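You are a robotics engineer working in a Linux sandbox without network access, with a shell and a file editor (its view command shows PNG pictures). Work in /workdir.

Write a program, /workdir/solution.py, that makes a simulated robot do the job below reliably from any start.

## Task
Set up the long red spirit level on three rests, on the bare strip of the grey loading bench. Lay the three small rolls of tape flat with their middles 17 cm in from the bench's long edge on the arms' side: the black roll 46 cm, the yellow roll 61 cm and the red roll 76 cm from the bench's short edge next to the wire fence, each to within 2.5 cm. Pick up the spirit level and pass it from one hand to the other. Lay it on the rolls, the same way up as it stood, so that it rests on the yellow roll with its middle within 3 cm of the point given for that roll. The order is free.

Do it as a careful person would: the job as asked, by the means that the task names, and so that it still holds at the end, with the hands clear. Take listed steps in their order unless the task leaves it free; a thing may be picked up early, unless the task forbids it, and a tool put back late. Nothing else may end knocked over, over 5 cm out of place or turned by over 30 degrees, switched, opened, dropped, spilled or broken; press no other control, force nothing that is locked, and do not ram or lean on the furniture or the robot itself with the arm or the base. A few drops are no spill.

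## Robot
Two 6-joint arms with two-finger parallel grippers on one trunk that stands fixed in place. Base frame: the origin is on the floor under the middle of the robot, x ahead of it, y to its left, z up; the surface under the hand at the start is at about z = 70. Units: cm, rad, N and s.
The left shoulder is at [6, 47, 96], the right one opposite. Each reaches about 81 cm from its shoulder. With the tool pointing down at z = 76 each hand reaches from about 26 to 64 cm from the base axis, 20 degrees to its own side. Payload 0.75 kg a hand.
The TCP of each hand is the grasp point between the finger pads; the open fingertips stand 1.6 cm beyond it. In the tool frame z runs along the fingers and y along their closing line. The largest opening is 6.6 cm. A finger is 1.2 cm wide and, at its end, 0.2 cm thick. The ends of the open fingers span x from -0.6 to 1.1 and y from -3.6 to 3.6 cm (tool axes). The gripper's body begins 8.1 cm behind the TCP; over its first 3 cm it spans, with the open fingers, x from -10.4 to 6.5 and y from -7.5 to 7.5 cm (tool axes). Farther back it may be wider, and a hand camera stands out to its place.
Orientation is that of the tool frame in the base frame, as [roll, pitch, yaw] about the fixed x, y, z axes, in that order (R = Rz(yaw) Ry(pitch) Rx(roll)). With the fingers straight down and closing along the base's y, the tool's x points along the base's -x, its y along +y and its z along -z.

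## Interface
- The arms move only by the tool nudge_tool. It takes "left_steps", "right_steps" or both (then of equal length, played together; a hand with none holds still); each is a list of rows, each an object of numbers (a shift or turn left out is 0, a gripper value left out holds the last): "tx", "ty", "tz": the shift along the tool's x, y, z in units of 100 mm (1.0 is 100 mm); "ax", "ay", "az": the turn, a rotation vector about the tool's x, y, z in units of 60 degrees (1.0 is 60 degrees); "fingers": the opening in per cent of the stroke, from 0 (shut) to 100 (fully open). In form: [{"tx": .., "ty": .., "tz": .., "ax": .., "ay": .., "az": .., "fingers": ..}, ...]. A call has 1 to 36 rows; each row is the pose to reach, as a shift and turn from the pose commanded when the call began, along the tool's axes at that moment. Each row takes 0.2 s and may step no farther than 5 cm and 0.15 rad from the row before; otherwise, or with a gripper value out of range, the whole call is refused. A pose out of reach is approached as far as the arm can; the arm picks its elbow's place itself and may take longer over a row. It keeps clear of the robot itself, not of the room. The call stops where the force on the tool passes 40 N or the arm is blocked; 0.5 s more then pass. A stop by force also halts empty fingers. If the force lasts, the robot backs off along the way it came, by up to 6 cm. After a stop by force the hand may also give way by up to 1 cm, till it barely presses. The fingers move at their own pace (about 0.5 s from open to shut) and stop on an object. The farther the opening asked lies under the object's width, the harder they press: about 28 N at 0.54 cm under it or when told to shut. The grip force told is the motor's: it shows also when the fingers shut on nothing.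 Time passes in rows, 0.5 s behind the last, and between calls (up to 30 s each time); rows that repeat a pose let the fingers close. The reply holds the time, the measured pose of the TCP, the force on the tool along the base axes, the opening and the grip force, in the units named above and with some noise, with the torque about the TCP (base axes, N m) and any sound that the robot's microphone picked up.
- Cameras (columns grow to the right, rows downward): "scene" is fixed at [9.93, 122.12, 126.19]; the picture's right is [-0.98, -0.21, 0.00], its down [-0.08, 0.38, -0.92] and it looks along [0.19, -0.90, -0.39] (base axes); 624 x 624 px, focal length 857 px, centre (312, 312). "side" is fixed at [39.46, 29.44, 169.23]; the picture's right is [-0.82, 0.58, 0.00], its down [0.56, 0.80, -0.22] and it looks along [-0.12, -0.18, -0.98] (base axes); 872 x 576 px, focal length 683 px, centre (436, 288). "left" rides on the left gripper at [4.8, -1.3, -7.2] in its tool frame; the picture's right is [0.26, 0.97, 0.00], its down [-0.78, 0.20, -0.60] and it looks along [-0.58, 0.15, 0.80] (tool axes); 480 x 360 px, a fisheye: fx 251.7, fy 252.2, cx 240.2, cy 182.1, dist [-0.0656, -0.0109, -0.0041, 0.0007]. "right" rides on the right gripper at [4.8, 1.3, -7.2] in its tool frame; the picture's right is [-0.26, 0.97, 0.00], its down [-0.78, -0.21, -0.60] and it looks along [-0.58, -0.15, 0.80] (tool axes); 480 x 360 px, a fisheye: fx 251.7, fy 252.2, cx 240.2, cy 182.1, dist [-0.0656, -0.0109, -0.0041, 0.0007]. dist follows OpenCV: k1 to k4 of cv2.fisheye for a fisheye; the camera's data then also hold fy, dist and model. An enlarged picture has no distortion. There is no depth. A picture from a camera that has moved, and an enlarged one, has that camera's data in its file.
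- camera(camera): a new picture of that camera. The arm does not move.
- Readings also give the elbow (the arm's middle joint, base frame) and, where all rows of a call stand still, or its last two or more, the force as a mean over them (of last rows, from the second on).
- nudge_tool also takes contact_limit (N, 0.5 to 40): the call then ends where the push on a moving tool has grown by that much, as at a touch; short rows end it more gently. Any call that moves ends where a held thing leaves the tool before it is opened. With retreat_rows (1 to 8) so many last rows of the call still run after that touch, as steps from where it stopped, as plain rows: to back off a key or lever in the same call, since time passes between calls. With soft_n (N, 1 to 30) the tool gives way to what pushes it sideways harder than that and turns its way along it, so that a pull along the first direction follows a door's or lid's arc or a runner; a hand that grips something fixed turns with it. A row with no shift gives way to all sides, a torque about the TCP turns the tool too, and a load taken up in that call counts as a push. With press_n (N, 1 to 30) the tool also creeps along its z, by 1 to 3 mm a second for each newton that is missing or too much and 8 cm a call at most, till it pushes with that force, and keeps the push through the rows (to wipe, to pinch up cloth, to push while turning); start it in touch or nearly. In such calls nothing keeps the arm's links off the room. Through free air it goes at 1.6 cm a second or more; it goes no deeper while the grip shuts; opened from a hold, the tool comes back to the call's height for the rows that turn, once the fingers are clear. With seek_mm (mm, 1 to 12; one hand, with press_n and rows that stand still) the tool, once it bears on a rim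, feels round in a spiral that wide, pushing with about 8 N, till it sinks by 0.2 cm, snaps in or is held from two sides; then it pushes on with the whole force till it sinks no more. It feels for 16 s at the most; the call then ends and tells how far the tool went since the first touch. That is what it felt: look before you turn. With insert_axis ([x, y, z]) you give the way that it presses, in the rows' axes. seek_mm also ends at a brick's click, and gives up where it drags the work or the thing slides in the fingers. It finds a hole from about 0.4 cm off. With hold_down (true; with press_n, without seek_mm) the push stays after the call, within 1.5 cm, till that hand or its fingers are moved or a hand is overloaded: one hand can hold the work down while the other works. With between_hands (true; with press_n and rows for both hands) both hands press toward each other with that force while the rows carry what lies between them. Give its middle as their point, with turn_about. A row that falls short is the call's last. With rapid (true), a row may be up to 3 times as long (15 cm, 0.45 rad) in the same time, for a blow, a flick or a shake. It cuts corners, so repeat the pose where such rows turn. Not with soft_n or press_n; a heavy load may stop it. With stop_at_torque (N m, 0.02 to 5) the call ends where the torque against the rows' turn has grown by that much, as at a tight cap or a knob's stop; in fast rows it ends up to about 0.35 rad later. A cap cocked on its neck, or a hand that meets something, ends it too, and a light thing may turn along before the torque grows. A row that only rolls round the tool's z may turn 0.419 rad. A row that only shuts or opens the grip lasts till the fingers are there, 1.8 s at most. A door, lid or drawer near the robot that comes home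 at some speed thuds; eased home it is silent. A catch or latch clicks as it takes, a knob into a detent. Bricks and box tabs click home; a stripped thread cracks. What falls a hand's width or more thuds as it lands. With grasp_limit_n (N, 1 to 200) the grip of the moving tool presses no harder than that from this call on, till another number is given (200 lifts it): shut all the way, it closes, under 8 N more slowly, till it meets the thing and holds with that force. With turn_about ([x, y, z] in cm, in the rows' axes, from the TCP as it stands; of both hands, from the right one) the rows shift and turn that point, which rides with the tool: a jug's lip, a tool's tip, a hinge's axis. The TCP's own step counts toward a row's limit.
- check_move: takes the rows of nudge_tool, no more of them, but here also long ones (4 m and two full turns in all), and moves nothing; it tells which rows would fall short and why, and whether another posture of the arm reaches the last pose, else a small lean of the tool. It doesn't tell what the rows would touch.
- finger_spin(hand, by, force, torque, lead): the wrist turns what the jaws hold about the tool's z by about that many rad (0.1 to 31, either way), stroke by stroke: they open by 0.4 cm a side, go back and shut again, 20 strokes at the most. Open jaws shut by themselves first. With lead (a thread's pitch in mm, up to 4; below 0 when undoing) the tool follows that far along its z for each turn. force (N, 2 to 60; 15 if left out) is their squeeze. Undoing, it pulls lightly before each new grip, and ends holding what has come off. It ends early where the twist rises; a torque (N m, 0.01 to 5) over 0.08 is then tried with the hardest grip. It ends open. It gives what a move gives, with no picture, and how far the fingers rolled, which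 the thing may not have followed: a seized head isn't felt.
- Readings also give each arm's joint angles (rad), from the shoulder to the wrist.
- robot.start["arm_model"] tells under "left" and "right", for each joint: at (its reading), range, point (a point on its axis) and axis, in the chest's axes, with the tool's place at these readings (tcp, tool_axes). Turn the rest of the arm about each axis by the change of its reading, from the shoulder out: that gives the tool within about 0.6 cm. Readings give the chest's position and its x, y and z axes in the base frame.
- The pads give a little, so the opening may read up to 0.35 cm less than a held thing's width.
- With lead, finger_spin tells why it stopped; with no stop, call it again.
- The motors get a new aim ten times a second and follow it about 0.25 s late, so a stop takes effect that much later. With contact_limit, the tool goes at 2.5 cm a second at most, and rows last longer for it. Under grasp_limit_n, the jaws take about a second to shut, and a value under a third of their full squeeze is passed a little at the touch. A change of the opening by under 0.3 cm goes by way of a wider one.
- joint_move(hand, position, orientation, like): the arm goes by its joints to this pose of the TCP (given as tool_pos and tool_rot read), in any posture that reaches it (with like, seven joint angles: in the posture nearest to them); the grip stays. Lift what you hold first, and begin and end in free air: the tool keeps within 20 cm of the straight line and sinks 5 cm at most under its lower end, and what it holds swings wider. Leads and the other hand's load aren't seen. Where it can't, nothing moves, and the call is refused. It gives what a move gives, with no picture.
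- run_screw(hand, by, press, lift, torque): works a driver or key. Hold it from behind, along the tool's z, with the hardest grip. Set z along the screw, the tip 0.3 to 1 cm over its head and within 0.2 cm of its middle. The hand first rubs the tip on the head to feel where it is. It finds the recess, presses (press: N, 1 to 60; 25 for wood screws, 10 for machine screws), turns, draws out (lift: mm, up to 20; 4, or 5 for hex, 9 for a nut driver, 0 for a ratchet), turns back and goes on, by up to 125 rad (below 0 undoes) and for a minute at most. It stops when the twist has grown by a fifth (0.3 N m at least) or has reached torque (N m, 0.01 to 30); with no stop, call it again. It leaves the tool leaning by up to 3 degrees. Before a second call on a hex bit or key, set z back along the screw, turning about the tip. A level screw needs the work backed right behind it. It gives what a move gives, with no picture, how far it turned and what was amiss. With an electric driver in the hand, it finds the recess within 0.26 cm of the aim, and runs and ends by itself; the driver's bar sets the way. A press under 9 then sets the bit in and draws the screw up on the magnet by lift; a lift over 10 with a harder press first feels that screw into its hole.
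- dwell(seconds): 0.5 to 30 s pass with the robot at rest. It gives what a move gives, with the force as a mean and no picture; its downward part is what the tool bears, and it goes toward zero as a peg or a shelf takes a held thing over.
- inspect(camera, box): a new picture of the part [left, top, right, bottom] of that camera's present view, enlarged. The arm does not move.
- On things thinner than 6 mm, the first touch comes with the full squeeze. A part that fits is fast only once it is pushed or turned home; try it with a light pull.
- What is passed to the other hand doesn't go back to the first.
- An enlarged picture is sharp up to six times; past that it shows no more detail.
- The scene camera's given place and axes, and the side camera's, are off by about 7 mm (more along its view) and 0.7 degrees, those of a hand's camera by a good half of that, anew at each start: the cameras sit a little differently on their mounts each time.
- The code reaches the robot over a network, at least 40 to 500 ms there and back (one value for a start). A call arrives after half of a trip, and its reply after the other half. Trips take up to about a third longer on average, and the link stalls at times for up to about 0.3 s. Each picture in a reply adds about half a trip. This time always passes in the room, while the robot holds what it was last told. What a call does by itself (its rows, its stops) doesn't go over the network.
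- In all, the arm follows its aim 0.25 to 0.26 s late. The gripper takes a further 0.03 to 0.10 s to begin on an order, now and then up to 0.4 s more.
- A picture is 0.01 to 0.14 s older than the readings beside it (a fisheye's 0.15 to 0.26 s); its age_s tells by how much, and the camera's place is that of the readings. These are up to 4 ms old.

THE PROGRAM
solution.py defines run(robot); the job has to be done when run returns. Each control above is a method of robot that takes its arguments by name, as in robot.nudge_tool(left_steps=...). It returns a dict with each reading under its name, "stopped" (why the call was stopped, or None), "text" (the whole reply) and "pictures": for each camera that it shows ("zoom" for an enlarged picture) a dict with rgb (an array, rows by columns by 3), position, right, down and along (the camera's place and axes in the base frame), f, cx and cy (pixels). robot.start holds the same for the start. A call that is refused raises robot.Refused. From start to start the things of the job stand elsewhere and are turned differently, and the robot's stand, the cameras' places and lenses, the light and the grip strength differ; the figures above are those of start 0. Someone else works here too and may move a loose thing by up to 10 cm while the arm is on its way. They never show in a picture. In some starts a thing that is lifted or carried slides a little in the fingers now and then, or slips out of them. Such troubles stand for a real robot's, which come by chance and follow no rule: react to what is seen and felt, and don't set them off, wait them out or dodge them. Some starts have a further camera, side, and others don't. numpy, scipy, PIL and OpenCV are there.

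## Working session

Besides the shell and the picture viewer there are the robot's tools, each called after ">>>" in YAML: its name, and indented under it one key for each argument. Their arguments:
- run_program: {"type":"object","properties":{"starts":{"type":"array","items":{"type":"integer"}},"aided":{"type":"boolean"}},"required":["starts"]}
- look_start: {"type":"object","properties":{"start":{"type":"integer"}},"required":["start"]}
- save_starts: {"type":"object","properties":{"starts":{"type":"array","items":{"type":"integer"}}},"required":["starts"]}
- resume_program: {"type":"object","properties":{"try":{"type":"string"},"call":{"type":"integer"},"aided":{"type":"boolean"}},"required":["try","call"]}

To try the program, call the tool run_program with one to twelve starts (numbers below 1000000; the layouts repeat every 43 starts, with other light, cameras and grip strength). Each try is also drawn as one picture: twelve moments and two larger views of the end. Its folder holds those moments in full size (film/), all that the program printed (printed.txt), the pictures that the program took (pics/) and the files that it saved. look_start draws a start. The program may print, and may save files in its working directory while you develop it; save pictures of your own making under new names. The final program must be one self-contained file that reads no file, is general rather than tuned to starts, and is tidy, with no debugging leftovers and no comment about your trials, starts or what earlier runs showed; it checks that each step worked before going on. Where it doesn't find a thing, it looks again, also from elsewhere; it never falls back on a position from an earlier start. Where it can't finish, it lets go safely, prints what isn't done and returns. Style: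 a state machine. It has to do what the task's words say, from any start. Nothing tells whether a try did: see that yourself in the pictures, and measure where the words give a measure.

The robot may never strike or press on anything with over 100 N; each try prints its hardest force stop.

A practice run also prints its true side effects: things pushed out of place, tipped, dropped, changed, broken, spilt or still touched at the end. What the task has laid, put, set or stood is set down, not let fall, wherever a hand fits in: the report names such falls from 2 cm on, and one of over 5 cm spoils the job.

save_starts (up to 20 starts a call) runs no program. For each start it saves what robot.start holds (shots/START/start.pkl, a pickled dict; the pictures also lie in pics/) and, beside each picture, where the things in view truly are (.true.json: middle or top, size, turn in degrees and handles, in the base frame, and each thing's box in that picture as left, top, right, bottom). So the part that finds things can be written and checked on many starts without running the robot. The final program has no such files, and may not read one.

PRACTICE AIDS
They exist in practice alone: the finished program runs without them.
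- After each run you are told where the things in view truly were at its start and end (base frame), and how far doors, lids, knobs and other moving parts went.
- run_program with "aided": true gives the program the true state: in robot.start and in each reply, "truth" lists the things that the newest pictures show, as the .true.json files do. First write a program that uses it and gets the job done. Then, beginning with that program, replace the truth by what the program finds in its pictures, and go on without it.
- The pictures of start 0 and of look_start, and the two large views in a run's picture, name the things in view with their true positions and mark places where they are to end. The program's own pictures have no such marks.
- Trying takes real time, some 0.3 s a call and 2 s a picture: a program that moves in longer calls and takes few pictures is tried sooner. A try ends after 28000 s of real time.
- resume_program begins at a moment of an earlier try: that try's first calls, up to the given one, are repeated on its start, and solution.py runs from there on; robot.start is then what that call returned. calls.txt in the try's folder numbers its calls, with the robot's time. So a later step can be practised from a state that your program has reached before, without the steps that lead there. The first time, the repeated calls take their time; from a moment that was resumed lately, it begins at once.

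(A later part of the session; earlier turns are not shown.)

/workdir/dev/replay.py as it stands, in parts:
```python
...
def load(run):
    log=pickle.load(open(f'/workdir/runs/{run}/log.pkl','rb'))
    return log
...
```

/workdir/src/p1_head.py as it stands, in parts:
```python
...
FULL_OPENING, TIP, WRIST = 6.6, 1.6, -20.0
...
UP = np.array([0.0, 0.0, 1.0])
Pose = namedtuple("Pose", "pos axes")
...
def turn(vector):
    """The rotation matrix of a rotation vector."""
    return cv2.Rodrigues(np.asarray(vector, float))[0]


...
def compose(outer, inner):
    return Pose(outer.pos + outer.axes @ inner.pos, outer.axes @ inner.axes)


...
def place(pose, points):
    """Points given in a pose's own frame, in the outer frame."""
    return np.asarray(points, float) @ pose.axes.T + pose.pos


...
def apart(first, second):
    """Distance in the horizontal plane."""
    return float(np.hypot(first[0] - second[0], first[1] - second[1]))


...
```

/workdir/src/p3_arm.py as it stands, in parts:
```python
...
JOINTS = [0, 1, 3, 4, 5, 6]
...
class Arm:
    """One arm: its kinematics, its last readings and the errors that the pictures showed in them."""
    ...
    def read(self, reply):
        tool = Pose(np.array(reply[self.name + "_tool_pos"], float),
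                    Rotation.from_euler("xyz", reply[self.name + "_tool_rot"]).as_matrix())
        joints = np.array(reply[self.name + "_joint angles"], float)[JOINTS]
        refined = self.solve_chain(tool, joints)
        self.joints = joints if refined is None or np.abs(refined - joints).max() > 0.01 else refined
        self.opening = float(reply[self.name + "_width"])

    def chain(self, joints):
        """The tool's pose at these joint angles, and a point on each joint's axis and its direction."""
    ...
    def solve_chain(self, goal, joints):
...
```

```bash
cd /workdir && cat dev/build.sh dev/fake.py dev/trace.py dev/rec.py dev/lag.py; cat runs/009_start25/printed.txt | head -120
```

```text
#!/bin/bash
cd /workdir; cat src/p[1-6]_*.py > solution.py; for f in "$@"; do cat dev/$f.py >> solution.py; done
# kinematic stand-in: the planner and the state machine on the saved layouts, with perfect sight
import sys,json,time,pickle; sys.path.insert(0,'dev')
exec(''.join(open(f).read() for f in sorted(__import__('glob').glob('src/p[1-6]_*.py'))))
np.set_printoptions(linewidth=200,suppress=True,precision=1)
L=json.load(open('dev/layouts.json'))
class Fake:
    class Refused(Exception): pass
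    def __init__(s,l):
        s.start=pickle.load(open(f"shots/{l['s']}/start.pkl",'rb')); s.arms={n:Arm(s.start,n) for n in('left','right')}
        s.cmd={n:a.tool for n,a in s.arms.items()}; s.w={n:6.6 for n in s.arms}; s.t=0; s.calls=0; s.pics=0
        s.th={c:flat_pose(*r,70) for c,r in zip(ROLLS,l['rolls'])}; s.th[LEVEL]=flat_pose(*l['level'],math.radians(l['yaw'])) if not l.get('tip') else tipped(flat_pose(*l['level'][:2],71.1,math.radians(l['yaw'])),l['tip']); s.held={}; s.min5=9; s.maxq=0; s.short=0
    def reply(s):
        r={'stopped':None}
        for n,a in s.arms.items():
            t=a.tool; r[n+'_tool_pos']=t.pos; r[n+'_tool_rot']=Rotation.from_matrix(t.axes).as_euler('xyz'); r[n+'_joint angles']=np.insert(a.joints,2,0); r[n+'_width']=s.w[n]
        return r
    def nudge_tool(s,**k):
        s.calls+=1
        for key,rows in k.items():
            n=key[:-6]; a=s.arms[n]; o=s.cmd[n]; last=o; assert len(rows)<=36
            for r in rows:
                p=compose(o,Pose(10*np.array([r['tx'],r['ty'],r['tz']]),turn(np.radians(60)*np.array([r['ax'],r['ay'],r['az']]))))
                assert np.linalg.norm(p.pos-last.pos)<5 and np.linalg.norm(turn_of(p.axes@last.axes.T))<0.15
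                last=p; q=a.solve_chain(p,a.joints)
                if q is None: s.short+=1; continue
                s.maxq=max(s.maxq,np.abs(q-a.joints).max()); a.joints=a.joints+np.sign(q-a.joints)*np.maximum(np.abs(q-a.joints)-JOINT_LAG,0); s.min5=min(s.min5,q[4])
                if n in s.held: s.th[s.held[n][0]]=compose(a.tool,s.held[n][1])
                if 'fingers' in r:
                    w=r['fingers']*0.066
                    if w==0 and n not in s.held:
                        th=min(s.th,key=lambda t:np.linalg.norm(np.maximum(np.abs(within(s.th[t],a.tool.pos))-(LEVEL_HALF if t==LEVEL else 2),0))); s.held[n]=(th,compose(inverse(a.tool),s.th[th]))
                        s.w[n]=1.5 if th!=LEVEL else 2*LEVEL_HALF[np.abs(s.held[n][1].axes[1]).argmax()]
                    elif w>0: s.held.pop(n,None); s.w[n]=w
            s.cmd[n]=last
        s.t+=0.2*len(rows)+0.8
        return s.reply()
def play(l,verbose=False):
    f=Fake(l); job=Job(f); sc=job.scene; out=[]
    def see(arm=None):
        f.pics+=1; f.t+=1.5
        sc.bench=flat_pose(l['xc']-14.5,l['yc']-61,70); sc.slack=1.5; sc.marks=[f.th[c].pos[:2] for c in ROLLS]; sc.mark_of={c:i for i,c in enumerate(ROLLS)}
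        p=f.th[LEVEL]; sc.level=tipped(flat_pose(*p.pos,yaw_of(p)),tip_of(p))
        if l['cloth']: sc.cloth=np.all(np.abs(CLOTH_GRID[:,:2]-l['cloth'][:2])<9.3,axis=1)
    sc.shoot=see; sc.look=see; sc.calibrate=lambda s:None; sc.pose_in=lambda s,t:sc.pose(t); sc.follow_level=lambda a,g:f.th[LEVEL]; job.bench_known=lambda:True
    pick=job.pick
    def p2():
        m=job.move; t=compose(m.start,m.grip); g=compose(m.goal,m.grip); H=lambda p:round(math.degrees(math.atan2(-p.axes[0,1],p.axes[1,1])))
        out.append(f"{m.thing[0]}{m.arm.name[0].upper()} l{math.acos(-t.axes[2,2]):.2f} {H(t)}>{H(g)} m{job.planner.pick_merit(m):.1f}"+('' if apart(m.goal.pos,sc.goal(m.thing).pos)<0.1 else f' to{within(sc.bench,m.goal.pos)}')+(f' off{m.grip.pos[0]:.1f} q6 {m.arm.posture(t)[5]:.2f} q5 {m.arm.posture(t)[4]:.2f}' if m.thing==LEVEL else ''))
        return pick()
    job.pick=p2
    lay=job.lay
    def l2():
        m=job.move
        if m.thing==LEVEL: t=compose(m.goal,m.grip); out.append(f"lay l{math.acos(-t.axes[2,2]):.2f} off{m.grip.pos[0]:.1f} shift{within(sc.goal(LEVEL),m.goal.pos)[0]:.1f} q2 {m.arm.joints[1]:.2f}")
        return lay()
    job.lay=l2
    route=job.planner.route
    def r2(arm,goal,points,lifts,without=()):
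        w=route(arm,goal,points,lifts,without)
        if without and (w[0].pos[2]-min(arm.tool.pos[2],goal.pos[2])>2.4) and without[0]!=LEVEL: out.append('lift%.1f'%(w[0].pos[2]-arm.tool.pos[2]))
        return w
    job.planner.route=r2
    t0=time.process_time(); globals()['print']=lambda *a:out.append(' '.join(map(str,a)).replace('Done: the level rests on the three rolls.','OK')); job.run(); del globals()['print']
    print(l['s'],' | '.join(out),f't{f.t:.0f} c{f.calls} p{f.pics} cpu{time.process_time()-t0:.1f} q5 {f.min5:.2f} dq {f.maxq:.2f} short {f.short}',flush=True)
if __name__=='__main__':
    for s in (map(int,sys.argv[1:]) if sys.argv[1:] else range(43)): play(L[s])


# ---- development: notes on each state, set against the truth where there is one
def _truth_text(job):
    t=_rec[0].last.get('truth') or []
    out=[]
    for x in t:
        if x['name']=='insulating tape': out.append('T%s%s'%(x['centre'],' tilt%s'%x['tilt'] if x.get('tilt') else ''))
        if x['name']=='spirit level': out.append('L%s y%s t%s'%(x['centre'],x['yaw'],x['tilt']))
    return ' '.join(out).replace(', ',',')
def _wrap(cls,name,after):
    f=getattr(cls,name)
    def g(self,*a,**k):
        try: r=f(self,*a,**k)
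        except Trouble as t:
            note(name,'TROUBLE',t); raise
        after(self,r,*a); return r
    setattr(cls,name,g)
def _H(p): return round(math.degrees(math.atan2(-p.axes[0,1],p.axes[1,1])))
def _state(name):
    def after(job,r):
        m=job.move; extra=''
        if name=='choose' and m:
            t=compose(m.start,m.grip); extra='%s %s lean%.2f h%d>%d from%s to%s merit%.1f'%(m.thing,m.arm.name,math.acos(-t.axes[2,2]),_H(t),_H(compose(m.goal,m.grip)),m.start.pos.round(1),m.goal.pos.round(1),job.planner.pick_merit(m))
        if name in('survey','finish'):
            b=job.scene.bench; extra='bench%s %.2f edges%s '%(b.pos.round(2),math.degrees(yaw_of(b)),[sum(i in s.edges for s in job.scene.shots) for i in(0,1)])+' '.join('%s%s'%(t[0],job.scene.pose(t).pos.round(1) if job.scene.pose(t) else None) for t in ROLLS+(LEVEL,))
            extra+=' '+' '.join('%s%s'%(a.name,np.degrees(a.errors[:6]).round(1)) for a in job.body.arms)
        if name in('pick','carry','hand_over') and m: extra='w%.2f F%s held%s'%(m.arm.opening,_rec[0].last.get(m.arm.name+'_gripper_force'),job.held_pose().pos.round(1))
        note('t%.0f'%_rec[0].time,name.upper(),'->',r.name,extra,_truth_text(job) if name!='choose' else '')
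    _wrap(Job,name,after)
for _n in('survey','choose','find','pick','carry','hand_over','lay','check','recover','finish'): _state(_n)
_wrap(Scene,'look',lambda s,r,arm:note('   look',arm.name,' '.join('%s%s'%(t[0],s.pose_in(r,t).pos.round(1)) for t in ROLLS+(LEVEL,) if s.pose_in(r,t)),'yaw%.1f tip%.1f'%(math.degrees(yaw_of(r.level)),tip_of(r.level)) if r.level else '',list(r.edges),'|',_truth_text(None)))
_wrap(Scene,'follow_level',lambda s,r,arm,g:note('   follow',arm.name,'FAILED') if r is None else note('   follow',arm.name,r.pos,'shift',within(g,r.pos),'turn',np.degrees(turn_of(g.axes.T@r.axes)),'|',_truth_text(None)))
_wrap(Body,'settle',lambda s,r,arm,g,tol:note('   settle',arm.tool.pos-g.pos,'strain',arm.chain(arm.joints+arm.strain)[0].pos-arm.chain(arm.joints)[0].pos))


# ---- development wrapper: records every call
import pickle as _pickle, traceback as _tb, time as _time
class _Rec:
    def __init__(s, robot):
        s._r=robot; s.start=robot.start; s.Refused=robot.Refused; s.log=[('start',None,robot.start)]; s.last=robot.start; s.time=0
    def __getattr__(s,name):
        f=getattr(s._r,name)
        def call(**k):
            r=f(**k); s.log.append((name,k,r)); s.last=r; s.time=r.get('t',s.time)
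            if r.get('stopped'): note('STOPPED',r['stopped'])
            for l in r['text'].split('\n'):
                if 'sound' in l or 'short' in l: note('TEXT',l)
            return r
        return call
_notes=[]; _rec=[None]
def note(*a):
    _notes.append('[%d] '%(len(_rec[0].log)-1)+' '.join(np.array2string(x,precision=2,suppress_small=True) if isinstance(x,np.ndarray) else '%.2f'%x if isinstance(x,float) else str(x) for x in a))
def true(name):
    return [t for t in _rec[0].last.get('truth',[]) if t['name']==name]
_run=run
def run(robot):
    r=_rec[0]=_Rec(robot); del _notes[:]
    try: _run(r)
    except Exception: note(_tb.format_exc()); print(_tb.format_exc()[-600:])
    finally:
        open('notes.txt','w').write('\n'.join(_notes)+'\n')
        _pickle.dump([(n,k,{a:b for a,b in x.items() if a!='pictures'}|{'pictures':{c:{**p,'rgb':cv2.imencode('.png',p['rgb'])[1]} for c,p in x['pictures'].items() if n!='start' }}) for n,k,x in r.log],open('log.pkl','wb'))
# joint command minus joint reading after each move, from the logged rows
import sys,pickle,glob; runs=sys.argv[1:]; sys.argv=['x']
exec(open('dev/fake.py').read().split("if __name__")[0])
out=[]
for run in runs:
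    log=pickle.load(open(run+'/log.pkl','rb'))
    for name in('left','right'):
        a=Arm(log[0][2],name); cmd=a.tool; q=a.joints.copy()
        for i,(n,k,r) in enumerate(log):
            if name+'_steps' not in (k or {}): continue
            before=a.joints.copy(); qs=[]
            for row in k[name+'_steps']:
                p=compose(cmd,Pose(10*np.array([row.get(c,0) for c in('tx','ty','tz')]),turn(np.radians(60)*np.array([row.get(c,0) for c in('ax','ay','az')]))))
                s=a.solve_chain(p,q); q=q if s is None else s; qs.append(q)
            cmd=p; a.read(r)
            if r['stopped']: cmd=a.tool; q=a.joints.copy(); continue
            w=r[name+'_width']; lv=[t for t in r.get('truth',[]) if t['name']=='spirit level']
            grip=r[name+'_gripper_force']>10
            held=2 if grip and 1.9<w<2.4 else 1 if grip else 0
            tool,points,hinges=a.chain(a.joints)
            out.append(dict(run=run,name=name,i=i,q=a.joints.copy(),e=q-a.joints,moved=a.joints-before,last=qs[-1]-qs[max(0,len(qs)-5)],held=held,pos=tool.pos,points=points,hinges=hinges,axes=tool.axes,
                            air=(lv[0]['foot_top_z'][0]>72.2 if held==2 and lv else tool.pos[2]>73.5 if held<2 else False),F=r[name+'_wrist_force']))
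pickle.dump(out,open('my/lag.pkl','wb')); print(len(out))
CARRY: the move was stopped: stopped in row 3 (right hand): the force on the tool passed its limit at 40 N (the readings are from after the stop); the commanded pose is now the measured one
CARRY: the move was stopped: stopped in row 4 (right hand): the force on the tool passed its limit at 40 N (the readings are from after the stop); the commanded pose is now the measured one
RECOVER: the move was stopped: stopped in row 2 (right hand): the force on the tool passed its limit at 40 N (the readings are from after the stop); the commanded pose is now the measured one
No hand can make the next move.
Not done: the level is not in its place; the level has not been passed
```

```bash
cd /workdir && cat runs/009_start0/printed.txt | cut -c1-220 | head -150; cat runs/009_start0/notes.txt | cut -c1-300
```

```text
PICK: something is in the right hand's way
Done: the level rests on the three rolls.
[30] t35 SURVEY -> CHOOSE bench[ 30.98 -55.75  70.  ] -0.09 edges[12, 2] b[ 50.  -17.1  70. ] y[49.7  3.5 70. ] r[36.1 42.  70. ] l[40.7 -2.  72.6] left[ 0.9 -0.1 -0.  -2.5 -3.3 -2.6] right[-1.3 -0.2  0.1  3.4 -2.4 -3.5] T[35.0,41.7,70.9] T[49.1,-17.2,70.9] T[48.7,3.3,70.9] L[39.6,-2.3,72.6] y90.0 t
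[30] t35 CHOOSE -> PICK black right lean0.10 h34>42 from[ 50.  -17.1  70. ] to[48.1 -9.8 70. ] merit6.6 
[33]    look right b[ 50.1 -17.2  70. ]  [] | T[35.0,41.7,70.9] T[49.1,-17.2,70.9] T[48.7,3.3,70.9] L[39.6,-2.3,72.6] y90.0 t0
[36]    settle [-0.31 -0.18 -0.7 ] strain [0.44 0.06 1.25]
[36] pick TROUBLE something is in the right hand's way
[42]    look right b[ 50.  -17.2  70. ]  [] | T[35.0,41.7,70.9] T[49.1,-17.2,70.9] T[48.7,3.3,70.9] L[39.6,-2.3,72.6] y90.0 t0
[42] t68 RECOVER -> CHOOSE  T[35.0,41.7,70.9] T[49.1,-17.2,70.9] T[48.7,3.3,70.9] L[39.6,-2.3,72.6] y90.0 t0
[42] t68 CHOOSE -> PICK black right lean0.10 h34>42 from[ 50.  -17.2  70. ] to[48.  -9.8 70. ] merit6.6 
[45]    look right b[ 50.1 -17.2  70. ]  [] | T[35.0,41.7,70.9] T[49.1,-17.2,70.9] T[48.7,3.3,70.9] L[39.6,-2.3,72.6] y90.0 t0
[46]    settle [0.12 0.03 0.04] strain [ 0.5  -0.07  0.73]
[47]    settle [0.11 0.03 0.02] strain [0.52 0.04 0.73]
[48] t79 PICK -> CARRY w1.33 F27.9 held[ 50.3 -17.1  70. ] T[35.0,41.7,70.9] T[49.3,-17.0,71.0] T[48.7,3.3,70.9] L[39.6,-2.3,72.6] y90.0 t0
[50]    settle [-0.11 -0.06  0.06] strain [0.13 0.1  0.91]
[51] t84 CARRY -> LAY w1.33 F28.1 held[48.2 -9.7 73.2] T[35.0,41.7,70.9] T[47.2,-9.7,74.1] tilt1 T[48.7,3.3,70.9] L[39.6,-2.3,72.6] y90.0 t0
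[52]    settle [ 0.01  0.16 -0.  ] strain [0.02 0.11 0.11]
[53]    settle [ 0.02 -0.05  0.15] strain [ 0.05  0.14 -0.02]
[59]    look right b[48.1 -9.8 70. ]  [] | T[35.0,41.7,70.9] T[47.1,-9.8,70.9] T[48.7,3.3,70.9] L[39.6,-2.3,72.6] y90.0 t0
[59] t95 LAY -> CHOOSE  T[35.0,41.7,70.9] T[47.1,-9.8,70.9] T[48.7,3.3,70.9] L[39.6,-2.3,72.6] y90.0 t0
[59] t95 CHOOSE -> PICK red left lean0.10 h-9>-10 from[36.1 42.  70. ] to[48.1 20.2 70. ] merit6.6 
[63]    look left r[36.1 42.  70. ]  [0] | T[35.0,41.7,70.9] T[47.1,-9.8,70.9] T[48.7,3.3,70.9] L[39.6,-2.3,72.6] y90.0 t0
[64]    settle [-0.13  0.15 -0.19] strain [-0.14  0.1  -0.27]
[67]    settle [-0.13 -0.02 -0.01] strain [ 0.07 -0.01  0.02]
[68] t112 PICK -> CARRY w1.35 F28.0 held[36.  42.1 70. ] T[35.0,41.8,71.0] T[47.1,-9.8,70.9] T[48.7,3.3,70.9] L[39.6,-2.3,72.6] y90.0 t0
[69]    settle [-0.12 -0.04 -0.02] strain [-0.05  0.05 -0.  ]
[70] t118 CARRY -> LAY w1.35 F27.5 held[48.  20.5 72. ] T[47.0,20.3,73.0] tilt1 T[47.1,-9.8,70.9] T[48.7,3.3,70.9] L[39.6,-2.3,72.6] y90.0 t0
[71]    settle [-0.15  0.1  -0.25] strain [-0.11 -0.21  0.03]
[72]    settle [ 0.06 -0.04  0.18] strain [-0.09 -0.23 -0.14]
[78]    look left r[48.3 20.2 70. ]  [] | T[47.2,20.0,70.9] T[47.1,-9.8,70.9] T[48.7,3.3,70.9] L[39.6,-2.3,72.6] y90.0 t0
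[78] t129 LAY -> CHOOSE  T[47.2,20.0,70.9] T[47.1,-9.8,70.9] T[48.7,3.3,70.9] L[39.6,-2.3,72.6] y90.0 t0
[78] t129 CHOOSE -> PICK yellow left lean0.25 h-33>-45 from[49.7  3.4 70. ] to[48.1  5.2 70. ] merit6.5 
[81]    look left y[49.7  3.4 70. ] r[48.2 20.3 70. ]  [] | T[47.2,20.0,70.9] T[47.1,-9.8,70.9] T[48.7,3.3,70.9] L[39.6,-2.3,72.6] y90.0 t0
[82]    settle [ 0.09 -0.05 -0.17] strain [ 0.1  -0.5   0.43]
[87]    settle [-0.22  0.14 -0.28] strain [ 0.1  -0.48  1.31]
[88] t144 PICK -> CARRY w1.36 F28.4 held[49.5  3.6 69.8] T[47.2,20.0,70.9] T[47.1,-9.8,70.9] T[48.5,3.4,71.1] tilt2 L[39.6,-2.3,72.6] y90.0 t0
[89]    settle [-0.24  0.17 -0.52] strain [ 0.13 -0.12  0.46]
[90] t148 CARRY -> LAY w1.36 F27.6 held[48.   5.2 72.3] T[47.2,20.0,70.9] T[47.1,-9.8,70.9] T[47.1,5.0,73.5] tilt2 L[39.6,-2.3,72.6] y90.0 t0
[92]    settle [ 0.12  0.   -0.08] strain [-0.09  0.2  -0.76]
[93]    settle [ 0.11 -0.06  0.  ] strain [-0.11  0.2  -0.76]
[99]    look left y[48.2  5.  70. ] r[48.1 20.2 70. ]  [] | T[47.2,20.0,70.9] T[47.1,-9.8,70.9] T[47.3,4.9,70.9] L[39.6,-2.3,72.6] y90.0 t0
[99] t160 LAY -> CHOOSE  T[47.2,20.0,70.9] T[47.1,-9.8,70.9] T[47.3,4.9,70.9] L[39.6,-2.3,72.6] y90.0 t0
[99] t160 CHOOSE -> PICK level right lean0.48 h-91>-90 from[40.7 -2.  72.6] to[48.1  5.2 77.1] merit6.6 
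[103]    look right l[40.4 -2.  72.6] yaw90.0 tip0.0 [0] | T[47.2,20.0,70.9] T[47.1,-9.8,70.9] T[47.3,4.9,70.9] L[39.6,-2.3,72.6] y90.0 t0
[104]    settle [ 0.2  -0.03 -0.18] strain [-0.89  0.36  0.41]
[108]    settle [ 0.06 -0.03 -0.06] strain [-0.58  0.67  1.44]
[110]    look right l[40.5 -2.  72.5] yaw89.8 tip0.0 [0] | T[47.2,20.0,70.9] T[47.1,-9.8,70.9] T[47.3,4.9,70.9] L[39.6,-2.3,72.6] y90.0 t0
[112]    settle [ 0.12 -0.01  0.1 ] strain [-0.72  0.61  0.82]
[113] t184 PICK -> CARRY w2.18 F27.5 held[40.6 -2.  72.7] T[47.2,20.0,70.9] T[47.1,-9.8,70.9] T[47.3,4.9,70.9] L[39.6,-2.3,72.6] y90.0 t0
[115]    settle [-0.13 -0.26 -0.32] strain [0.4  0.41 1.75]
[118]    follow right FAILED
[119]    settle [-0.   -0.01  0.07] strain [0.31 0.24 1.16]
[119] t193 CARRY -> PASS w2.18 F27.8 held[48.1  5.2 77.2] T[47.2,20.0,70.9] T[47.1,-9.8,70.9] T[47.3,4.9,70.9] L[47.1,4.9,77.1] y90.0 t0
[122]    follow left [48.09  5.2  76.9 ] shift [-0.02  0.05 -0.3 ] turn [ 0.   -1.47  0.13] | T[47.2,20.0,70.9] T[47.1,-9.8,70.9] T[47.3,4.9,70.9] L[47.1,5.0,77.2] y90.0 t0
[123]    settle [-0.07 -0.06 -0.06] strain [-0.4  -0.27  0.11]
[124]    settle [-0.02 -0.01  0.02] strain [-0.43 -0.38  0.1 ]
[132]    follow left FAILED
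[132] t217 HAND_OVER -> CARRY w2.16 FNone held[47.9  5.2 76.2] T[47.2,20.0,70.9] T[47.1,-9.8,70.9] T[47.3,4.9,70.9] L[46.9,5.0,76.4] y89.0 t1
[133]    settle [-0.13  0.14 -0.57] strain [ 0.16 -0.11  0.59]
[136]    follow left FAILED
[136]    settle [-0.27  0.39  0.06] strain [ 0.16 -0.12  0.6 ]
[136] t221 CARRY -> LAY w2.16 FNone held[47.8  5.6 76.3] T[47.2,20.0,70.9] T[47.1,-9.8,70.9] T[47.3,4.9,70.9] L[46.8,5.5,76.5] y90.0 t1
[138]    settle [ 0.04 -0.04 -0.01] strain [ 0.16 -0.16 -0.01]
[139]    settle [ 0.2  -0.06  0.12] strain [ 0.17 -0.22  0.01]
[145]    look left y[48.3  5.2 70. ] r[48.2 20.2 70. ] l[48.3  5.3 74.5] yaw90.1 tip0.0 [0] | T[47.2,20.0,70.9] T[47.1,-9.8,70.9] T[47.3,4.9,70.9] L[47.3,5.0,74.5] y90.0 t0
[145] t233 LAY -> CHOOSE  T[47.2,20.0,70.9] T[47.1,-9.8,70.9] T[47.3,4.9,70.9] L[47.3,5.0,74.5] y90.0 t0
[145] t233 CHOOSE -> CHECK  
[145] t233 CHECK -> CHOOSE  T[47.2,20.0,70.9] T[47.1,-9.8,70.9] T[47.3,4.9,70.9] L[47.3,5.0,74.5] y90.0 t0
[145] t233 CHOOSE -> FIND  
[148]    look left y[48.2  5.  70. ] r[48.2 20.2 70. ] l[48.3  5.3 74.5] yaw89.9 tip0.0 [0] | T[47.2,20.0,70.9] T[47.1,-9.8,70.9] T[47.3,4.9,70.9] L[47.3,5.0,74.5] y90.0 t0
[148] t241 FIND -> CHOOSE  T[47.2,20.0,70.9] T[47.1,-9.8,70.9] T[47.3,4.9,70.9] L[47.3,5.0,74.5] y90.0 t0
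[148] t241 CHOOSE -> FIND  
[152]    look right l[48.3  4.9 74.5] yaw90.0 tip0.0 [0] | T[47.2,20.0,70.9] T[47.1,-9.8,70.9] T[47.3,4.9,70.9] L[47.3,5.0,74.5] y90.0 t0
[155]    look right b[48.2 -9.8 70. ]  [0] | T[47.2,20.0,70.9] T[47.1,-9.8,70.9] T[47.3,4.9,70.9] L[47.3,5.0,74.5] y90.0 t0
[155] t255 FIND -> CHOOSE  T[47.2,20.0,70.9] T[47.1,-9.8,70.9] T[47.3,4.9,70.9] L[47.3,5.0,74.5] y90.0 t0
[155] t255 CHOOSE -> FINISH  
[156] t261 FINISH -> END bench[ 30.91 -55.78  70.  ] -0.18 edges[19, 2] b[48.2 -9.8 70. ] y[48.3  5.  70. ] r[48.2 20.2 70. ] l[48.3  4.9 74.5] left[ 1.   0.1 -0.2 -2.5 -3.2 -2.7] right[-1.4 -0.2  0.3  3.4 -2.6 -3.5] T[47.2,20.0,70.9] T[47.1,-9.8,70.9] T[47.3,4.9,70.9] L[47.3,5.0,74.5] y90.0 t0
```

```bash
cd /workdir && tail -32 runs/009_start25/notes.txt | cut -c1-260; python3 dev/lag.py runs/007_start2 runs/007_start3 runs/009_start0 runs/009_start3 runs/009_start25 runs/009_start34 runs/006_start20 runs/006_start4
```

```text
[123]    settle [-0.02  0.05  0.02] strain [-0.77  0.4   0.78]
[125]    look right l[39.  15.2 72.6] yaw89.9 tip0.0 [0] | T[52.1,19.8,70.9] T[52.3,-10.0,70.9] T[51.8,4.9,70.9] L[38.5,15.0,72.6] y90.0 t0
[126]    settle [ 0.06  0.14 -0.09] strain [-0.75  0.42  0.79]
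[127] t202 PICK -> CARRY w2.16 F32.6 held[38.9 15.4 72.4] T[52.1,19.8,70.9] T[52.3,-10.0,70.9] T[51.8,4.9,70.9] L[38.6,15.0,72.6] y90.0 t0
[129]    settle [-0.15 -0.47 -1.32] strain [0.33 0.7  2.56]
[130] STOPPED stopped in row 3 (right hand): the force on the tool passed its limit at 40 N (the readings are from after the stop); the commanded pose is now the measured one
[130] carry TROUBLE the move was stopped: stopped in row 3 (right hand): the force on the tool passed its limit at 40 N (the readings are from after the stop); the commanded pose is now the measured one
[133]    settle [-0.13 -0.13 -0.68] strain [0.59 0.52 3.03]
[137]    settle [0.22 0.01 0.48] strain [0.45 0.06 0.96]
[140]    settle [0.32 0.39 0.89] strain [-0.25 -0.9  -1.38]
[146]    look right r[52.5 20.  70. ] l[39.2 15.2 72.6] yaw89.8 tip0.0 [0] | T[52.1,19.8,70.9] T[52.3,-10.0,70.9] T[51.8,4.9,70.9] L[38.7,15.0,72.6] y90.0 t0
[146] t227 RECOVER -> CHOOSE  T[52.1,19.8,70.9] T[52.3,-10.0,70.9] T[51.8,4.9,70.9] L[38.7,15.0,72.6] y90.0 t0
[146] t227 CHOOSE -> PICK level right lean0.57 h-90>-90 from[39.2 15.2 72.6] to[52.6  5.1 77.1] merit6.5 
[149]    look right r[52.5 20.  70. ] l[39.2 15.2 72.6] yaw89.7 tip0.0 [0] | T[52.1,19.8,70.9] T[52.3,-10.0,70.9] T[51.8,4.9,70.9] L[38.7,15.0,72.6] y90.0 t0
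[151]    settle [0.12 0.07 0.09] strain [ 0.11 -0.42 -0.38]
[153]    settle [ 0.07  0.03 -0.17] strain [ 0.13 -0.42 -0.39]
[155]    look right l[39.2 15.3 72.6] yaw89.7 tip0.0 [0] | T[52.1,19.8,70.9] T[52.3,-10.0,70.9] T[51.8,4.9,70.9] L[38.7,15.0,72.6] y90.0 t0
[156]    settle [0.04 0.14 0.07] strain [ 0.13 -0.48 -0.42]
[157] t242 PICK -> CARRY w2.16 F33.0 held[39.2 15.5 72.7] T[52.1,19.8,70.9] T[52.3,-10.0,70.9] T[51.8,4.9,70.9] L[38.8,15.1,72.6] y90.0 t0
[160] STOPPED stopped in row 4 (right hand): the force on the tool passed its limit at 40 N (the readings are from after the stop); the commanded pose is now the measured one
[160] settle TROUBLE the move was stopped: stopped in row 4 (right hand): the force on the tool passed its limit at 40 N (the readings are from after the stop); the commanded pose is now the measured one
[160] carry TROUBLE the move was stopped: stopped in row 4 (right hand): the force on the tool passed its limit at 40 N (the readings are from after the stop); the commanded pose is now the measured one
[162]    settle [-0.21 -0.34 -1.2 ] strain [0.43 0.59 2.3 ]
[164] STOPPED stopped in row 2 (right hand): the force on the tool passed its limit at 40 N (the readings are from after the stop); the commanded pose is now the measured one
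[164] recover TROUBLE the move was stopped: stopped in row 2 (right hand): the force on the tool passed its limit at 40 N (the readings are from after the stop); the commanded pose is now the measured one
[166]    settle [-0.27 -0.4  -1.24] strain [0.37 0.52 2.26]
[170]    settle [0.05 0.04 0.15] strain [0.06 0.14 0.62]
[172]    settle [0.39 0.63 1.11] strain [-0.18 -0.51 -1.07]
[178]    look right r[52.5 20.  70. ] l[39.6 15.6 72.6] yaw89.7 tip0.0 [0] | T[52.1,19.8,70.9] T[52.3,-10.0,70.9] T[51.8,4.9,70.9] L[39.1,15.5,72.6] y90.0 t0
[178] t270 RECOVER -> CHOOSE  T[52.1,19.8,70.9] T[52.3,-10.0,70.9] T[51.8,4.9,70.9] L[39.1,15.5,72.6] y90.0 t0
[178] t270 CHOOSE -> FINISH  
[179] t276 FINISH -> END bench[ 35.4 -55.9  70. ] -0.15 edges[18, 1] b[52.7 -9.9 70. ] y[52.3  5.  70. ] r[52.5 20.  70. ] l[39.6 15.6 72.6] left[ 1.1  0.5 -0.8 -3.4 -0.7  0.5] right[-1.  -0.2 -0.3  2.4  0.1  0.8] T[52.1,19.8,70.9] T[52.3,-10.0,70.9] T[51.8,4.
831
```

```bash
cd /workdir && cat > dev/force.py <<'EOF'
import sys,pickle; sys.argv=['x']
exec(open('dev/fake.py').read().split("if __name__")[0])
D=pickle.load(open('my/lag.pkl','rb'))
np.set_printoptions(precision=3,suppress=True,linewidth=200)
# torque residual from the force reading
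rows=[]
for d in D:
    P,H=d['points'],d['hinges']; pos=d['pos']
    Jv=np.cross(H,pos-P)/100
    log=None
    wrist=place(Pose(pos,d['axes']),WRIST*UP)
    span=np.linalg.norm(P[2]-P[1])+np.linalg.norm(P[4]-P[2])
    d['spare']=span-np.linalg.norm(wrist-P[1])-1.2
    d['tau']=Jv@np.array(d['F'])
    d['r']=np.hypot(*(pos-P[1])[:2])
for held in(0,1,2):
    for lo,hi in((-1,1),(1,2),(2,3),(3,4),(4,6),(6,10),(10,40)):
        s=[np.linalg.norm(d['F']) for d in D if d['held']==held and lo<=d['spare']<hi]
        if s: print(held,lo,hi,len(s),'F max %.1f p90 %.1f med %.1f'%(max(s),np.percentile(s,90),np.median(s)))
for j in(0,1,2):
    e=np.array([d['e'][j] for d in D]); t=np.array([d['tau'][j] for d in D]); print(j,np.polyfit(e,t,1),np.corrcoef(e,t)[0,1])
import matplotlib; matplotlib.use('Agg'); import matplotlib.pyplot as plt
fig,ax=plt.subplots(2,3,figsize=(18,10))
for j in range(3):
    for held,c in((0,'b'),(1,'g'),(2,'r')):
        s=[d for d in D if d['held']==held and d['air']]
        ax[0,j].scatter([d['r'] for d in s],[d['e'][j] for d in s],c=c,s=8)
        ax[1,j].scatter([d['e'][j] for d in s],[d['tau'][j] for d in s],c=c,s=8)
plt.savefig('my/force.png',dpi=70)
EOF
python3 dev/force.py
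```

```text
0 1 2 1 F max 13.3 p90 13.3 med 13.3
0 2 3 14 F max 27.6 p90 26.1 med 18.3
0 3 4 23 F max 31.1 p90 29.9 med 23.6
0 4 6 53 F max 29.1 p90 25.1 med 19.2
0 6 10 107 F max 23.8 p90 22.2 med 17.9
0 10 40 303 F max 22.7 p90 17.9 med 13.3
1 2 3 17 F max 29.4 p90 25.5 med 21.5
1 3 4 22 F max 29.1 p90 24.7 med 16.8
1 4 6 31 F max 28.5 p90 25.4 med 18.2
1 6 10 19 F max 25.3 p90 23.7 med 16.5
1 10 40 53 F max 23.5 p90 18.3 med 13.8
2 1 2 3 F max 36.6 p90 36.2 med 35.0
2 2 3 28 F max 33.0 p90 28.6 med 16.5
2 3 4 10 F max 29.7 p90 26.0 med 12.9
2 4 6 16 F max 28.4 p90 26.5 med 18.4
2 6 10 26 F max 25.3 p90 22.9 med 18.2
2 10 40 105 F max 28.3 p90 21.6 med 14.3
0 [-0.364  0.026] -0.0015171551492514984
1 [-67.958   0.215] -0.5677350317490468
2 [-348.952    1.296] -0.6986517548811397Traceback (most recent call last):
  File "/workdir/dev/force.py", line 22, in <module>
    import matplotlib; matplotlib.use('Agg'); import matplotlib.pyplot as plt
    ^^^^^^^^^^^^^^^^^
ModuleNotFoundError: No module named 'matplotlib'
```

```bash
cd /workdir && cat > dev/lag2.py <<'EOF'
# joint command minus joint reading after each move, against the torque that the wrench reading gives
import sys,pickle,glob; runs=sys.argv[1:]; sys.argv=['x']
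exec(open('dev/fake.py').read().split("if __name__")[0])
np.set_printoptions(precision=4,suppress=True,linewidth=200)
def collect(share):
  out=[]
  for run in runs:
    log=LOGS[run]
    for name in('left','right'):
        a=Arm(log[0][2],name); q=a.joints.copy()
        ex=q[1]+q[2]+q[4]-math.pi
        q=q-ex*np.array([0,share[0],share[1],0,share[2],0]); cmd=a.chain(q)[0]; reset=False
        for i,(n,k,r) in enumerate(log):
            if name+'_steps' not in (k or {}): continue
            before=a.joints.copy(); qs=[]
            for row in k[name+'_steps']:
                p=compose(cmd,Pose(10*np.array([row.get(c,0) for c in('tx','ty','tz')]),turn(np.radians(60)*np.array([row.get(c,0) for c in('ax','ay','az')]))))
            s=a.solve_chain(p,np.array(r[name+'_joint angles'])[JOINTS]); cmd=p; a.read(r)
            if r['stopped']: cmd=a.tool; reset=True; continue
            if s is None: continue
            w=r[name+'_width']; grip=r[name+'_gripper_force']>10
            held=2 if grip and 1.9<w<2.4 else 1 if grip else 0
            tool,P,H=a.chain(a.joints)
            tau=(np.cross(H,tool.pos-P)/100)@np.array(r[name+'_wrist_force'])+H@np.array(r[name+'_wrist_torque'])
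            lv=[t for t in r.get('truth',[]) if t['name']=='spirit level']
            out.append(dict(run=run,name=name,i=i,q=a.joints.copy(),e=s-a.joints,moved=a.joints-before,held=held,tau=tau,r=apart(tool.pos,P[1]),r2=apart(tool.pos,P[2]),re=apart(P[2],P[1]),reset=reset,
                air=(lv[0]['foot_top_z'][0]>72.2 if held==2 and lv else tool.pos[2]>73.5 if held<2 else False)))
  return out
LOGS={run:[(n,k,{a:b for a,b in r.items() if a!='pictures'}) for n,k,r in pickle.load(open(run+'/log.pkl','rb'))] for run in runs}
for share in((0,0,0),(1,0,0),(0.6,0.3,0.1),(0.4,0.4,0.2),(0.5,0.5,0),(0.33,0.33,0.33)):
    D=collect(share); print(share,len(D))
    for j in range(6):
        A=np.array([[d['tau'][j],d['r'],d['r2'],1] for d in D]); e=np.array([d['e'][j] for d in D])
        c=np.linalg.lstsq(A,e,rcond=None)[0]; print('  ',j,'K %.0f'%(-1/c[0]),c[1:]*[100,100,1],'res %.4f of %.4f'%(np.std(A@c-e),np.std(e)))
pickle.dump(collect((0.6,0.3,0.1)),open('my/lag2.pkl','wb'))
for run in runs:
    print(run,[(n,np.round(sum(np.array(LOGS[run][0][2][n+'_joint angles'])[[1,3,5]])-math.pi,4),LOGS[run][0][2][n+'_wrist_force']) for n in('left','right')])
EOF
python3 dev/lag2.py runs/007_start2 runs/007_start3 runs/009_start0 runs/009_start3 runs/009_start25 runs/009_start34 runs/006_start20 runs/006_start4
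```

```text
(0, 0, 0) 831
   0 K -10584 [-0.0038  0.0063  0.0001] res 0.0029 of 0.0029
   1 K 210 [ 0.0255 -0.0962  0.0104] res 0.0166 of 0.0205
   2 K 649 [ 0.0291 -0.0545  0.0036] res 0.0053 of 0.0079
   3 K 133 [ 0.0267 -0.02   -0.0086] res 0.0085 of 0.0092
   4 K 2093 [-0.0322  0.0426  0.0026] res 0.0060 of 0.0066
   5 K 63 [-0.0251  0.0198  0.0076] res 0.0078 of 0.0081
(1, 0, 0) 831
   0 K 161477 [ 0.0069 -0.01   -0.001 ] res 0.0029 of 0.0029
   1 K 211 [ 0.0234 -0.0896 -0.0013] res 0.0167 of 0.0205
   2 K 647 [ 0.0291 -0.0544  0.0035] res 0.0053 of 0.0079
   3 K 154 [ 0.0131 -0.0092 -0.0035] res 0.0066 of 0.0070
   4 K 2132 [-0.0329  0.0462  0.002 ] res 0.0059 of 0.0066
   5 K 76 [-0.0085  0.0053  0.0024] res 0.0069 of 0.0070
(0.6, 0.3, 0.1) 831
   0 K -18292 [ 0.0005 -0.0008 -0.0001] res 0.0028 of 0.0028
   1 K 210 [ 0.0239 -0.0856  0.0028] res 0.0166 of 0.0204
   2 K 637 [ 0.0047 -0.0338  0.0038] res 0.0055 of 0.0084
   3 K 160 [ 0.0111 -0.0077 -0.0031] res 0.0066 of 0.0070
   4 K 2331 [-0.0095  0.0218 -0.0022] res 0.0058 of 0.0060
   5 K 71 [-0.0125  0.0137  0.0026] res 0.0070 of 0.0071
(0.4, 0.4, 0.2) 831
   0 K -12005 [-0.0026  0.0036  0.0003] res 0.0028 of 0.0028
   1 K 209 [ 0.0242 -0.0852  0.0056] res 0.0166 of 0.0204
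   2 K 632 [-0.0089 -0.0211  0.0041] res 0.0059 of 0.0090
   3 K 158 [ 0.01   -0.0099 -0.0018] res 0.0067 of 0.0071
   4 K 2446 [ 0.0034  0.0074 -0.0047] res 0.0059 of 0.0060
   5 K 72 [-0.0143  0.0206  0.0016] res 0.0073 of 0.0074
(0.5, 0.5, 0) 831
   0 K -13644 [-0.0015  0.0019  0.0002] res 0.0028 of 0.0028
   1 K 210 [ 0.0239 -0.0804  0.002 ] res 0.0166 of 0.0203
   2 K 636 [ 0.0018 -0.0352  0.0037] res 0.0058 of 0.0087
   3 K 175 [ 0.0107 -0.0001 -0.0056] res 0.0064 of 0.0068
   4 K 2375 [-0.0068  0.0211 -0.0022] res 0.0058 of 0.0059
   5 K 63 [-0.0139  0.0089  0.0054] res 0.0070 of 0.0072
(0.33, 0.33, 0.33) 831
   0 K -11097 [-0.0033  0.0047  0.0004] res 0.0028 of 0.0028
   1 K 208 [ 0.0244 -0.0884  0.008 ] res 0.0166 of 0.0205
   2 K 630 [-0.0155 -0.0121  0.0044] res 0.0060 of 0.0092
   3 K 148 [ 0.0097 -0.0166  0.0006] res 0.0070 of 0.0074
   4 K 2491 [ 0.0098 -0.0012 -0.0062] res 0.0060 of 0.0062
   5 K 79 [-0.0147  0.0283 -0.0009] res 0.0076 of 0.0077
runs/007_start2 [('left', np.float64(0.0124), [0.9, -0.5, 0.4]), ('right', np.float64(0.0124), [-0.1, -0.8, 0.4])]
runs/007_start3 [('left', np.float64(0.0084), [-0.3, 0.5, 0.4]), ('right', np.float64(0.0134), [0.1, 0.7, 0.9])]
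runs/009_start0 [('left', np.float64(0.0104), [0.0, 0.0, 0.4]), ('right', np.float64(0.0164), [0.5, 0.2, 0.1])]
runs/009_start3 [('left', np.float64(0.0084), [-0.3, 0.5, 0.4]), ('right', np.float64(0.0134), [0.1, 0.7, 0.9])]
runs/009_start25 [('left', np.float64(0.0114), [0.2, -0.5, 0.2]), ('right', np.float64(0.0124), [-0.9, 0.2, -0.5])]
runs/009_start34 [('left', np.float64(0.0124), [-0.1, 0.5, -0.9]), ('right', np.float64(0.0124), [1.4, 0.0, 0.5])]
runs/006_start20 [('left', np.float64(0.0134), [0.0, 0.3, -1.2]), ('right', np.float64(0.0114), [0.2, -0.3, -0.6])]
runs/006_start4 [('left', np.float64(0.0104), [-0.8, 0.1, 0.2]), ('right', np.float64(0.0144), [-0.3, 0.1, -0.6])]
```

```bash
cd /workdir && python3 - <<'EOF'
import pickle,numpy as np
np.set_printoptions(precision=3,suppress=True,linewidth=200,formatter={'float':lambda v:'%6.3f'%v})
D=pickle.load(open('my/lag2.pkl','rb'))
for d in D:
    if d['run']=='runs/009_start0' and d['name']=='right': print(d['i'],'h',d['held'],'r%.0f'%d['r'],'e',d['e'],'moved',d['moved'],'tau',d['tau'][:3])
EOF
```

```text
1 h 0 r43 e [-0.003 -0.029 -0.000  0.006 -0.005 -0.001] moved [-0.022 -0.158  0.381  0.143 -0.086 -0.059] tau [-0.166 -0.606 -6.285]
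6 h 0 r47 e [ 0.002 -0.031  0.006 -0.001 -0.011  0.001] moved [ 0.008 -0.127  0.197 -0.199 -0.460 -0.527] tau [ 0.047 -0.381 -5.609]
11 h 0 r42 e [-0.002  0.008 -0.011 -0.002  0.003 -0.003] moved [-0.062  0.189 -0.287 -0.148  0.668 -0.758] tau [-0.449  1.417  5.965]
16 h 0 r33 e [ 0.003 -0.020  0.005 -0.007 -0.008  0.008] moved [ 0.145 -0.431  0.917  0.067 -1.054  0.922] tau [-0.119  0.286 -4.441]
21 h 0 r23 e [ 0.001 -0.012  0.003 -0.013  0.004  0.013] moved [-0.673 -0.193  0.205  0.160  0.215 -0.799] tau [ 0.152 -0.052 -4.070]
26 h 0 r30 e [ 0.001  0.008 -0.012 -0.005  0.001  0.007] moved [-0.026  0.193 -0.352  0.049  0.259  1.057] tau [ 0.055  1.171  4.965]
31 h 0 r51 e [ 0.004  0.009 -0.019 -0.003  0.005  0.004] moved [ 0.382  0.689 -0.816 -0.131 -0.000 -0.642] tau [-0.305  1.826  6.600]
34 h 0 r52 e [-0.002  0.005 -0.011  0.001 -0.007 -0.005] moved [ 0.003  0.123 -0.035  0.002 -0.094  0.006] tau [ 0.221  1.544  6.321]
35 h 0 r52 e [-0.002 -0.026  0.006 -0.001 -0.010  0.002] moved [-0.004  0.001 -0.000  0.006 -0.004 -0.016] tau [ 0.491 -0.885 -5.109]
36 h 0 r52 e [-0.001 -0.037  0.001 -0.006 -0.007  0.005] moved [-0.000 -0.002  0.011  0.001 -0.005  0.003] tau [ 0.639  0.692 -4.812]
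37 h 0 r52 e [ 0.000 -0.012 -0.000 -0.005 -0.004  0.006] moved [-0.001 -0.000  0.000  0.014 -0.002 -0.017] tau [ 0.572  1.265  2.266]
38 h 0 r52 e [ 0.001 -0.011 -0.002 -0.005 -0.001  0.005] moved [-0.000 -0.001  0.001 -0.000 -0.003  0.001] tau [-0.092  1.096  2.185]
39 h 0 r51 e [-0.002 -0.039 -0.007 -0.006  0.000  0.004] moved [-0.004 -0.144  0.035 -0.000  0.139  0.001] tau [ 0.137  3.442  0.445]
40 h 0 r51 e [-0.002 -0.038 -0.006 -0.004 -0.002 -0.001] moved [ 0.000 -0.000 -0.002 -0.002  0.002  0.005] tau [-0.400  3.186 -0.157]
43 h 0 r52 e [ 0.003  0.009 -0.017 -0.009 -0.004  0.005] moved [ 0.005 -0.000 -0.008 -0.010 -0.043  0.009] tau [-0.253  1.412  5.929]
46 h 0 r53 e [ 0.001  0.009 -0.018 -0.005 -0.002  0.003] moved [ 0.001  0.135 -0.033 -0.010 -0.095  0.007] tau [-0.041  1.665  5.997]
47 h 0 r53 e [-0.001  0.008 -0.014 -0.001 -0.007 -0.004] moved [ 0.000  0.062 -0.028 -0.000 -0.030  0.001] tau [-0.089  1.139  5.908]
48 h 1 r53 e [-0.002  0.005 -0.011 -0.001 -0.006 -0.004] moved [ 0.000  0.002 -0.004  0.000 -0.000  0.000] tau [ 0.428  0.462  3.604]
49 h 1 r53 e [-0.001 -0.044  0.009  0.000 -0.007 -0.003] moved [ 0.000 -0.027  0.000 -0.001  0.048 -0.001] tau [ 0.307  0.269 -5.575]
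50 h 1 r53 e [-0.001 -0.038 -0.001 -0.001 -0.001  0.002] moved [-0.000 -0.027  0.018  0.002 -0.014 -0.001] tau [ 0.515  0.074 -5.920]
51 h 1 r56 e [ 0.002  0.009 -0.022 -0.004  0.010  0.001] moved [ 0.131  0.076 -0.185  0.002  0.097 -0.000] tau [-0.685  3.316  7.684]
52 h 1 r56 e [-0.000  0.005 -0.015 -0.002  0.000  0.003] moved [ 0.003  0.048 -0.026 -0.002 -0.006  0.003] tau [-0.069  0.724  3.844]
53 h 1 r56 e [-0.003  0.011 -0.012 -0.002 -0.004  0.002] moved [-0.004  0.022 -0.000  0.002 -0.019 -0.005] tau [-0.252 -0.846  3.263]
54 h 1 r56 e [-0.003  0.007 -0.013 -0.005 -0.002  0.002] moved [-0.000 -0.000  0.000 -0.000 -0.002  0.000] tau [ 0.102 -0.375  3.288]
55 h 0 r56 e [-0.002  0.007 -0.013 -0.005  0.003  0.000] moved [-0.001  0.000  0.000 -0.000 -0.005  0.002] tau [ 0.345 -1.818 -0.490]
56 h 0 r54 e [-0.002 -0.040 -0.000 -0.000  0.003 -0.000] moved [-0.001 -0.161  0.064 -0.006  0.118  0.001] tau [ 0.222 -0.724 -7.046]
57 h 0 r54 e [-0.002 -0.036 -0.008  0.001  0.005 -0.003] moved [ 0.000 -0.004  0.008 -0.001 -0.002  0.003] tau [ 0.563 -1.078 -6.861]
60 h 0 r24 e [ 0.004 -0.013  0.004 -0.007  0.002  0.010] moved [-0.486 -1.106  1.161  0.026  0.002  0.220] tau [ 0.537 -0.674 -5.558]
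101 h 0 r51 e [-0.001  0.002 -0.001  0.004 -0.007  0.000] moved [ 0.495  0.877 -0.684  0.573 -0.404  1.650] tau [ 1.140  0.980  5.685]
104 h 0 r51 e [ 0.002  0.007  0.008  0.009 -0.010 -0.008] moved [ 0.016  0.044 -0.001  0.051 -0.031 -0.039] tau [-0.412 -3.355 -3.320]
105 h 0 r51 e [ 0.003  0.008 -0.011  0.001 -0.008  0.000] moved [ 0.020  0.067 -0.029  0.034 -0.034 -0.025] tau [ 0.722  0.209  4.844]
106 h 0 r51 e [ 0.000 -0.024 -0.011  0.000 -0.004 -0.000] moved [ 0.004  0.002 -0.003 -0.006 -0.001  0.008] tau [ 0.044  2.603  1.786]
107 h 0 r51 e [-0.002 -0.033 -0.007  0.002 -0.007  0.001] moved [-0.003  0.000 -0.002 -0.003  0.007 -0.003] tau [ 0.738  4.933  3.888]
108 h 0 r52 e [ 0.001 -0.035  0.004 -0.001 -0.010  0.003] moved [-0.002 -0.006  0.001  0.008 -0.005  0.001] tau [-1.519  1.517 -3.916]
111 h 0 r53 e [ 0.001  0.010 -0.015  0.009 -0.005 -0.010] moved [ 0.028  0.085 -0.068  0.018 -0.039 -0.004] tau [ 0.936 -0.497  4.272]
112 h 0 r53 e [-0.001  0.011 -0.015  0.005 -0.000 -0.005] moved [-0.003  0.012 -0.003  0.008  0.004 -0.009] tau [ 1.928  0.005  4.302]
113 h 2 r53 e [-0.000  0.010 -0.012  0.006 -0.005 -0.002] moved [-0.001  0.001 -0.003 -0.001  0.004 -0.003] tau [ 0.343 -1.682  2.026]
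114 h 2 r52 e [-0.001 -0.049 -0.002  0.000  0.002  0.004] moved [ 0.001 -0.024  0.017 -0.037  0.026  0.046] tau [-0.999  4.714 -2.384]
115 h 2 r53 e [-0.000 -0.054 -0.012  0.004 -0.005  0.001] moved [-0.003 -0.024 -0.006 -0.010  0.015  0.009] tau [ 0.265  7.636  3.996]
116 h 2 r63 e [ 0.002 -0.001 -0.029 -0.003  0.007  0.011] moved [ 0.008  0.281 -0.707 -0.230  0.345  0.313] tau [ 1.981  5.839  9.631]
119 h 2 r63 e [ 0.001 -0.003 -0.022  0.002  0.000  0.005] moved [ 0.000  0.021 -0.016 -0.005  0.008  0.013] tau [ 1.893  5.330  9.015]
126 h 2 r63 e [ 0.001 -0.008 -0.011  0.001 -0.000  0.001] moved [ 0.001  0.006 -0.001  0.002 -0.005  0.001] tau [ 1.572  4.284  7.118]
127 h 0 r63 e [ 0.001 -0.008 -0.010  0.001 -0.001  0.001] moved [-0.000 -0.000 -0.001 -0.000  0.001  0.000] tau [ 0.518  1.436  3.158]
128 h 0 r60 e [-0.000 -0.042  0.004 -0.003  0.001  0.002] moved [-0.052 -0.208  0.199  0.011  0.043 -0.044] tau [-1.899 -0.885 -6.936]
129 h 0 r60 e [-0.000 -0.043  0.006 -0.001 -0.002  0.001] moved [ 0.000  0.001 -0.002 -0.002  0.003  0.002] tau [-0.578 -0.982 -1.678]
130 h 0 r24 e [ 0.009 -0.016  0.006 -0.009 -0.004  0.014] moved [-0.515 -1.140  1.314 -0.414  0.063 -1.915] tau [-0.051 -0.524 -5.343]
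150 h 0 r46 e [ 0.004  0.008 -0.016 -0.002  0.006 -0.002] moved [ 0.545  0.741 -0.740 -0.041 -0.078 -0.133] tau [-0.228  1.129  5.780]
153 h 0 r49 e [-0.001  0.007 -0.015 -0.000  0.003  0.001] moved [-0.164  0.118 -0.203  0.109  0.131 -1.019] tau [ 0.043  2.277  6.630]
156 h 0 r24 e [ 0.004 -0.015  0.004 -0.009  0.006  0.017] moved [-0.365 -0.841  0.935 -0.074 -0.046  1.168] tau [ 0.542 -0.466 -5.203]
```

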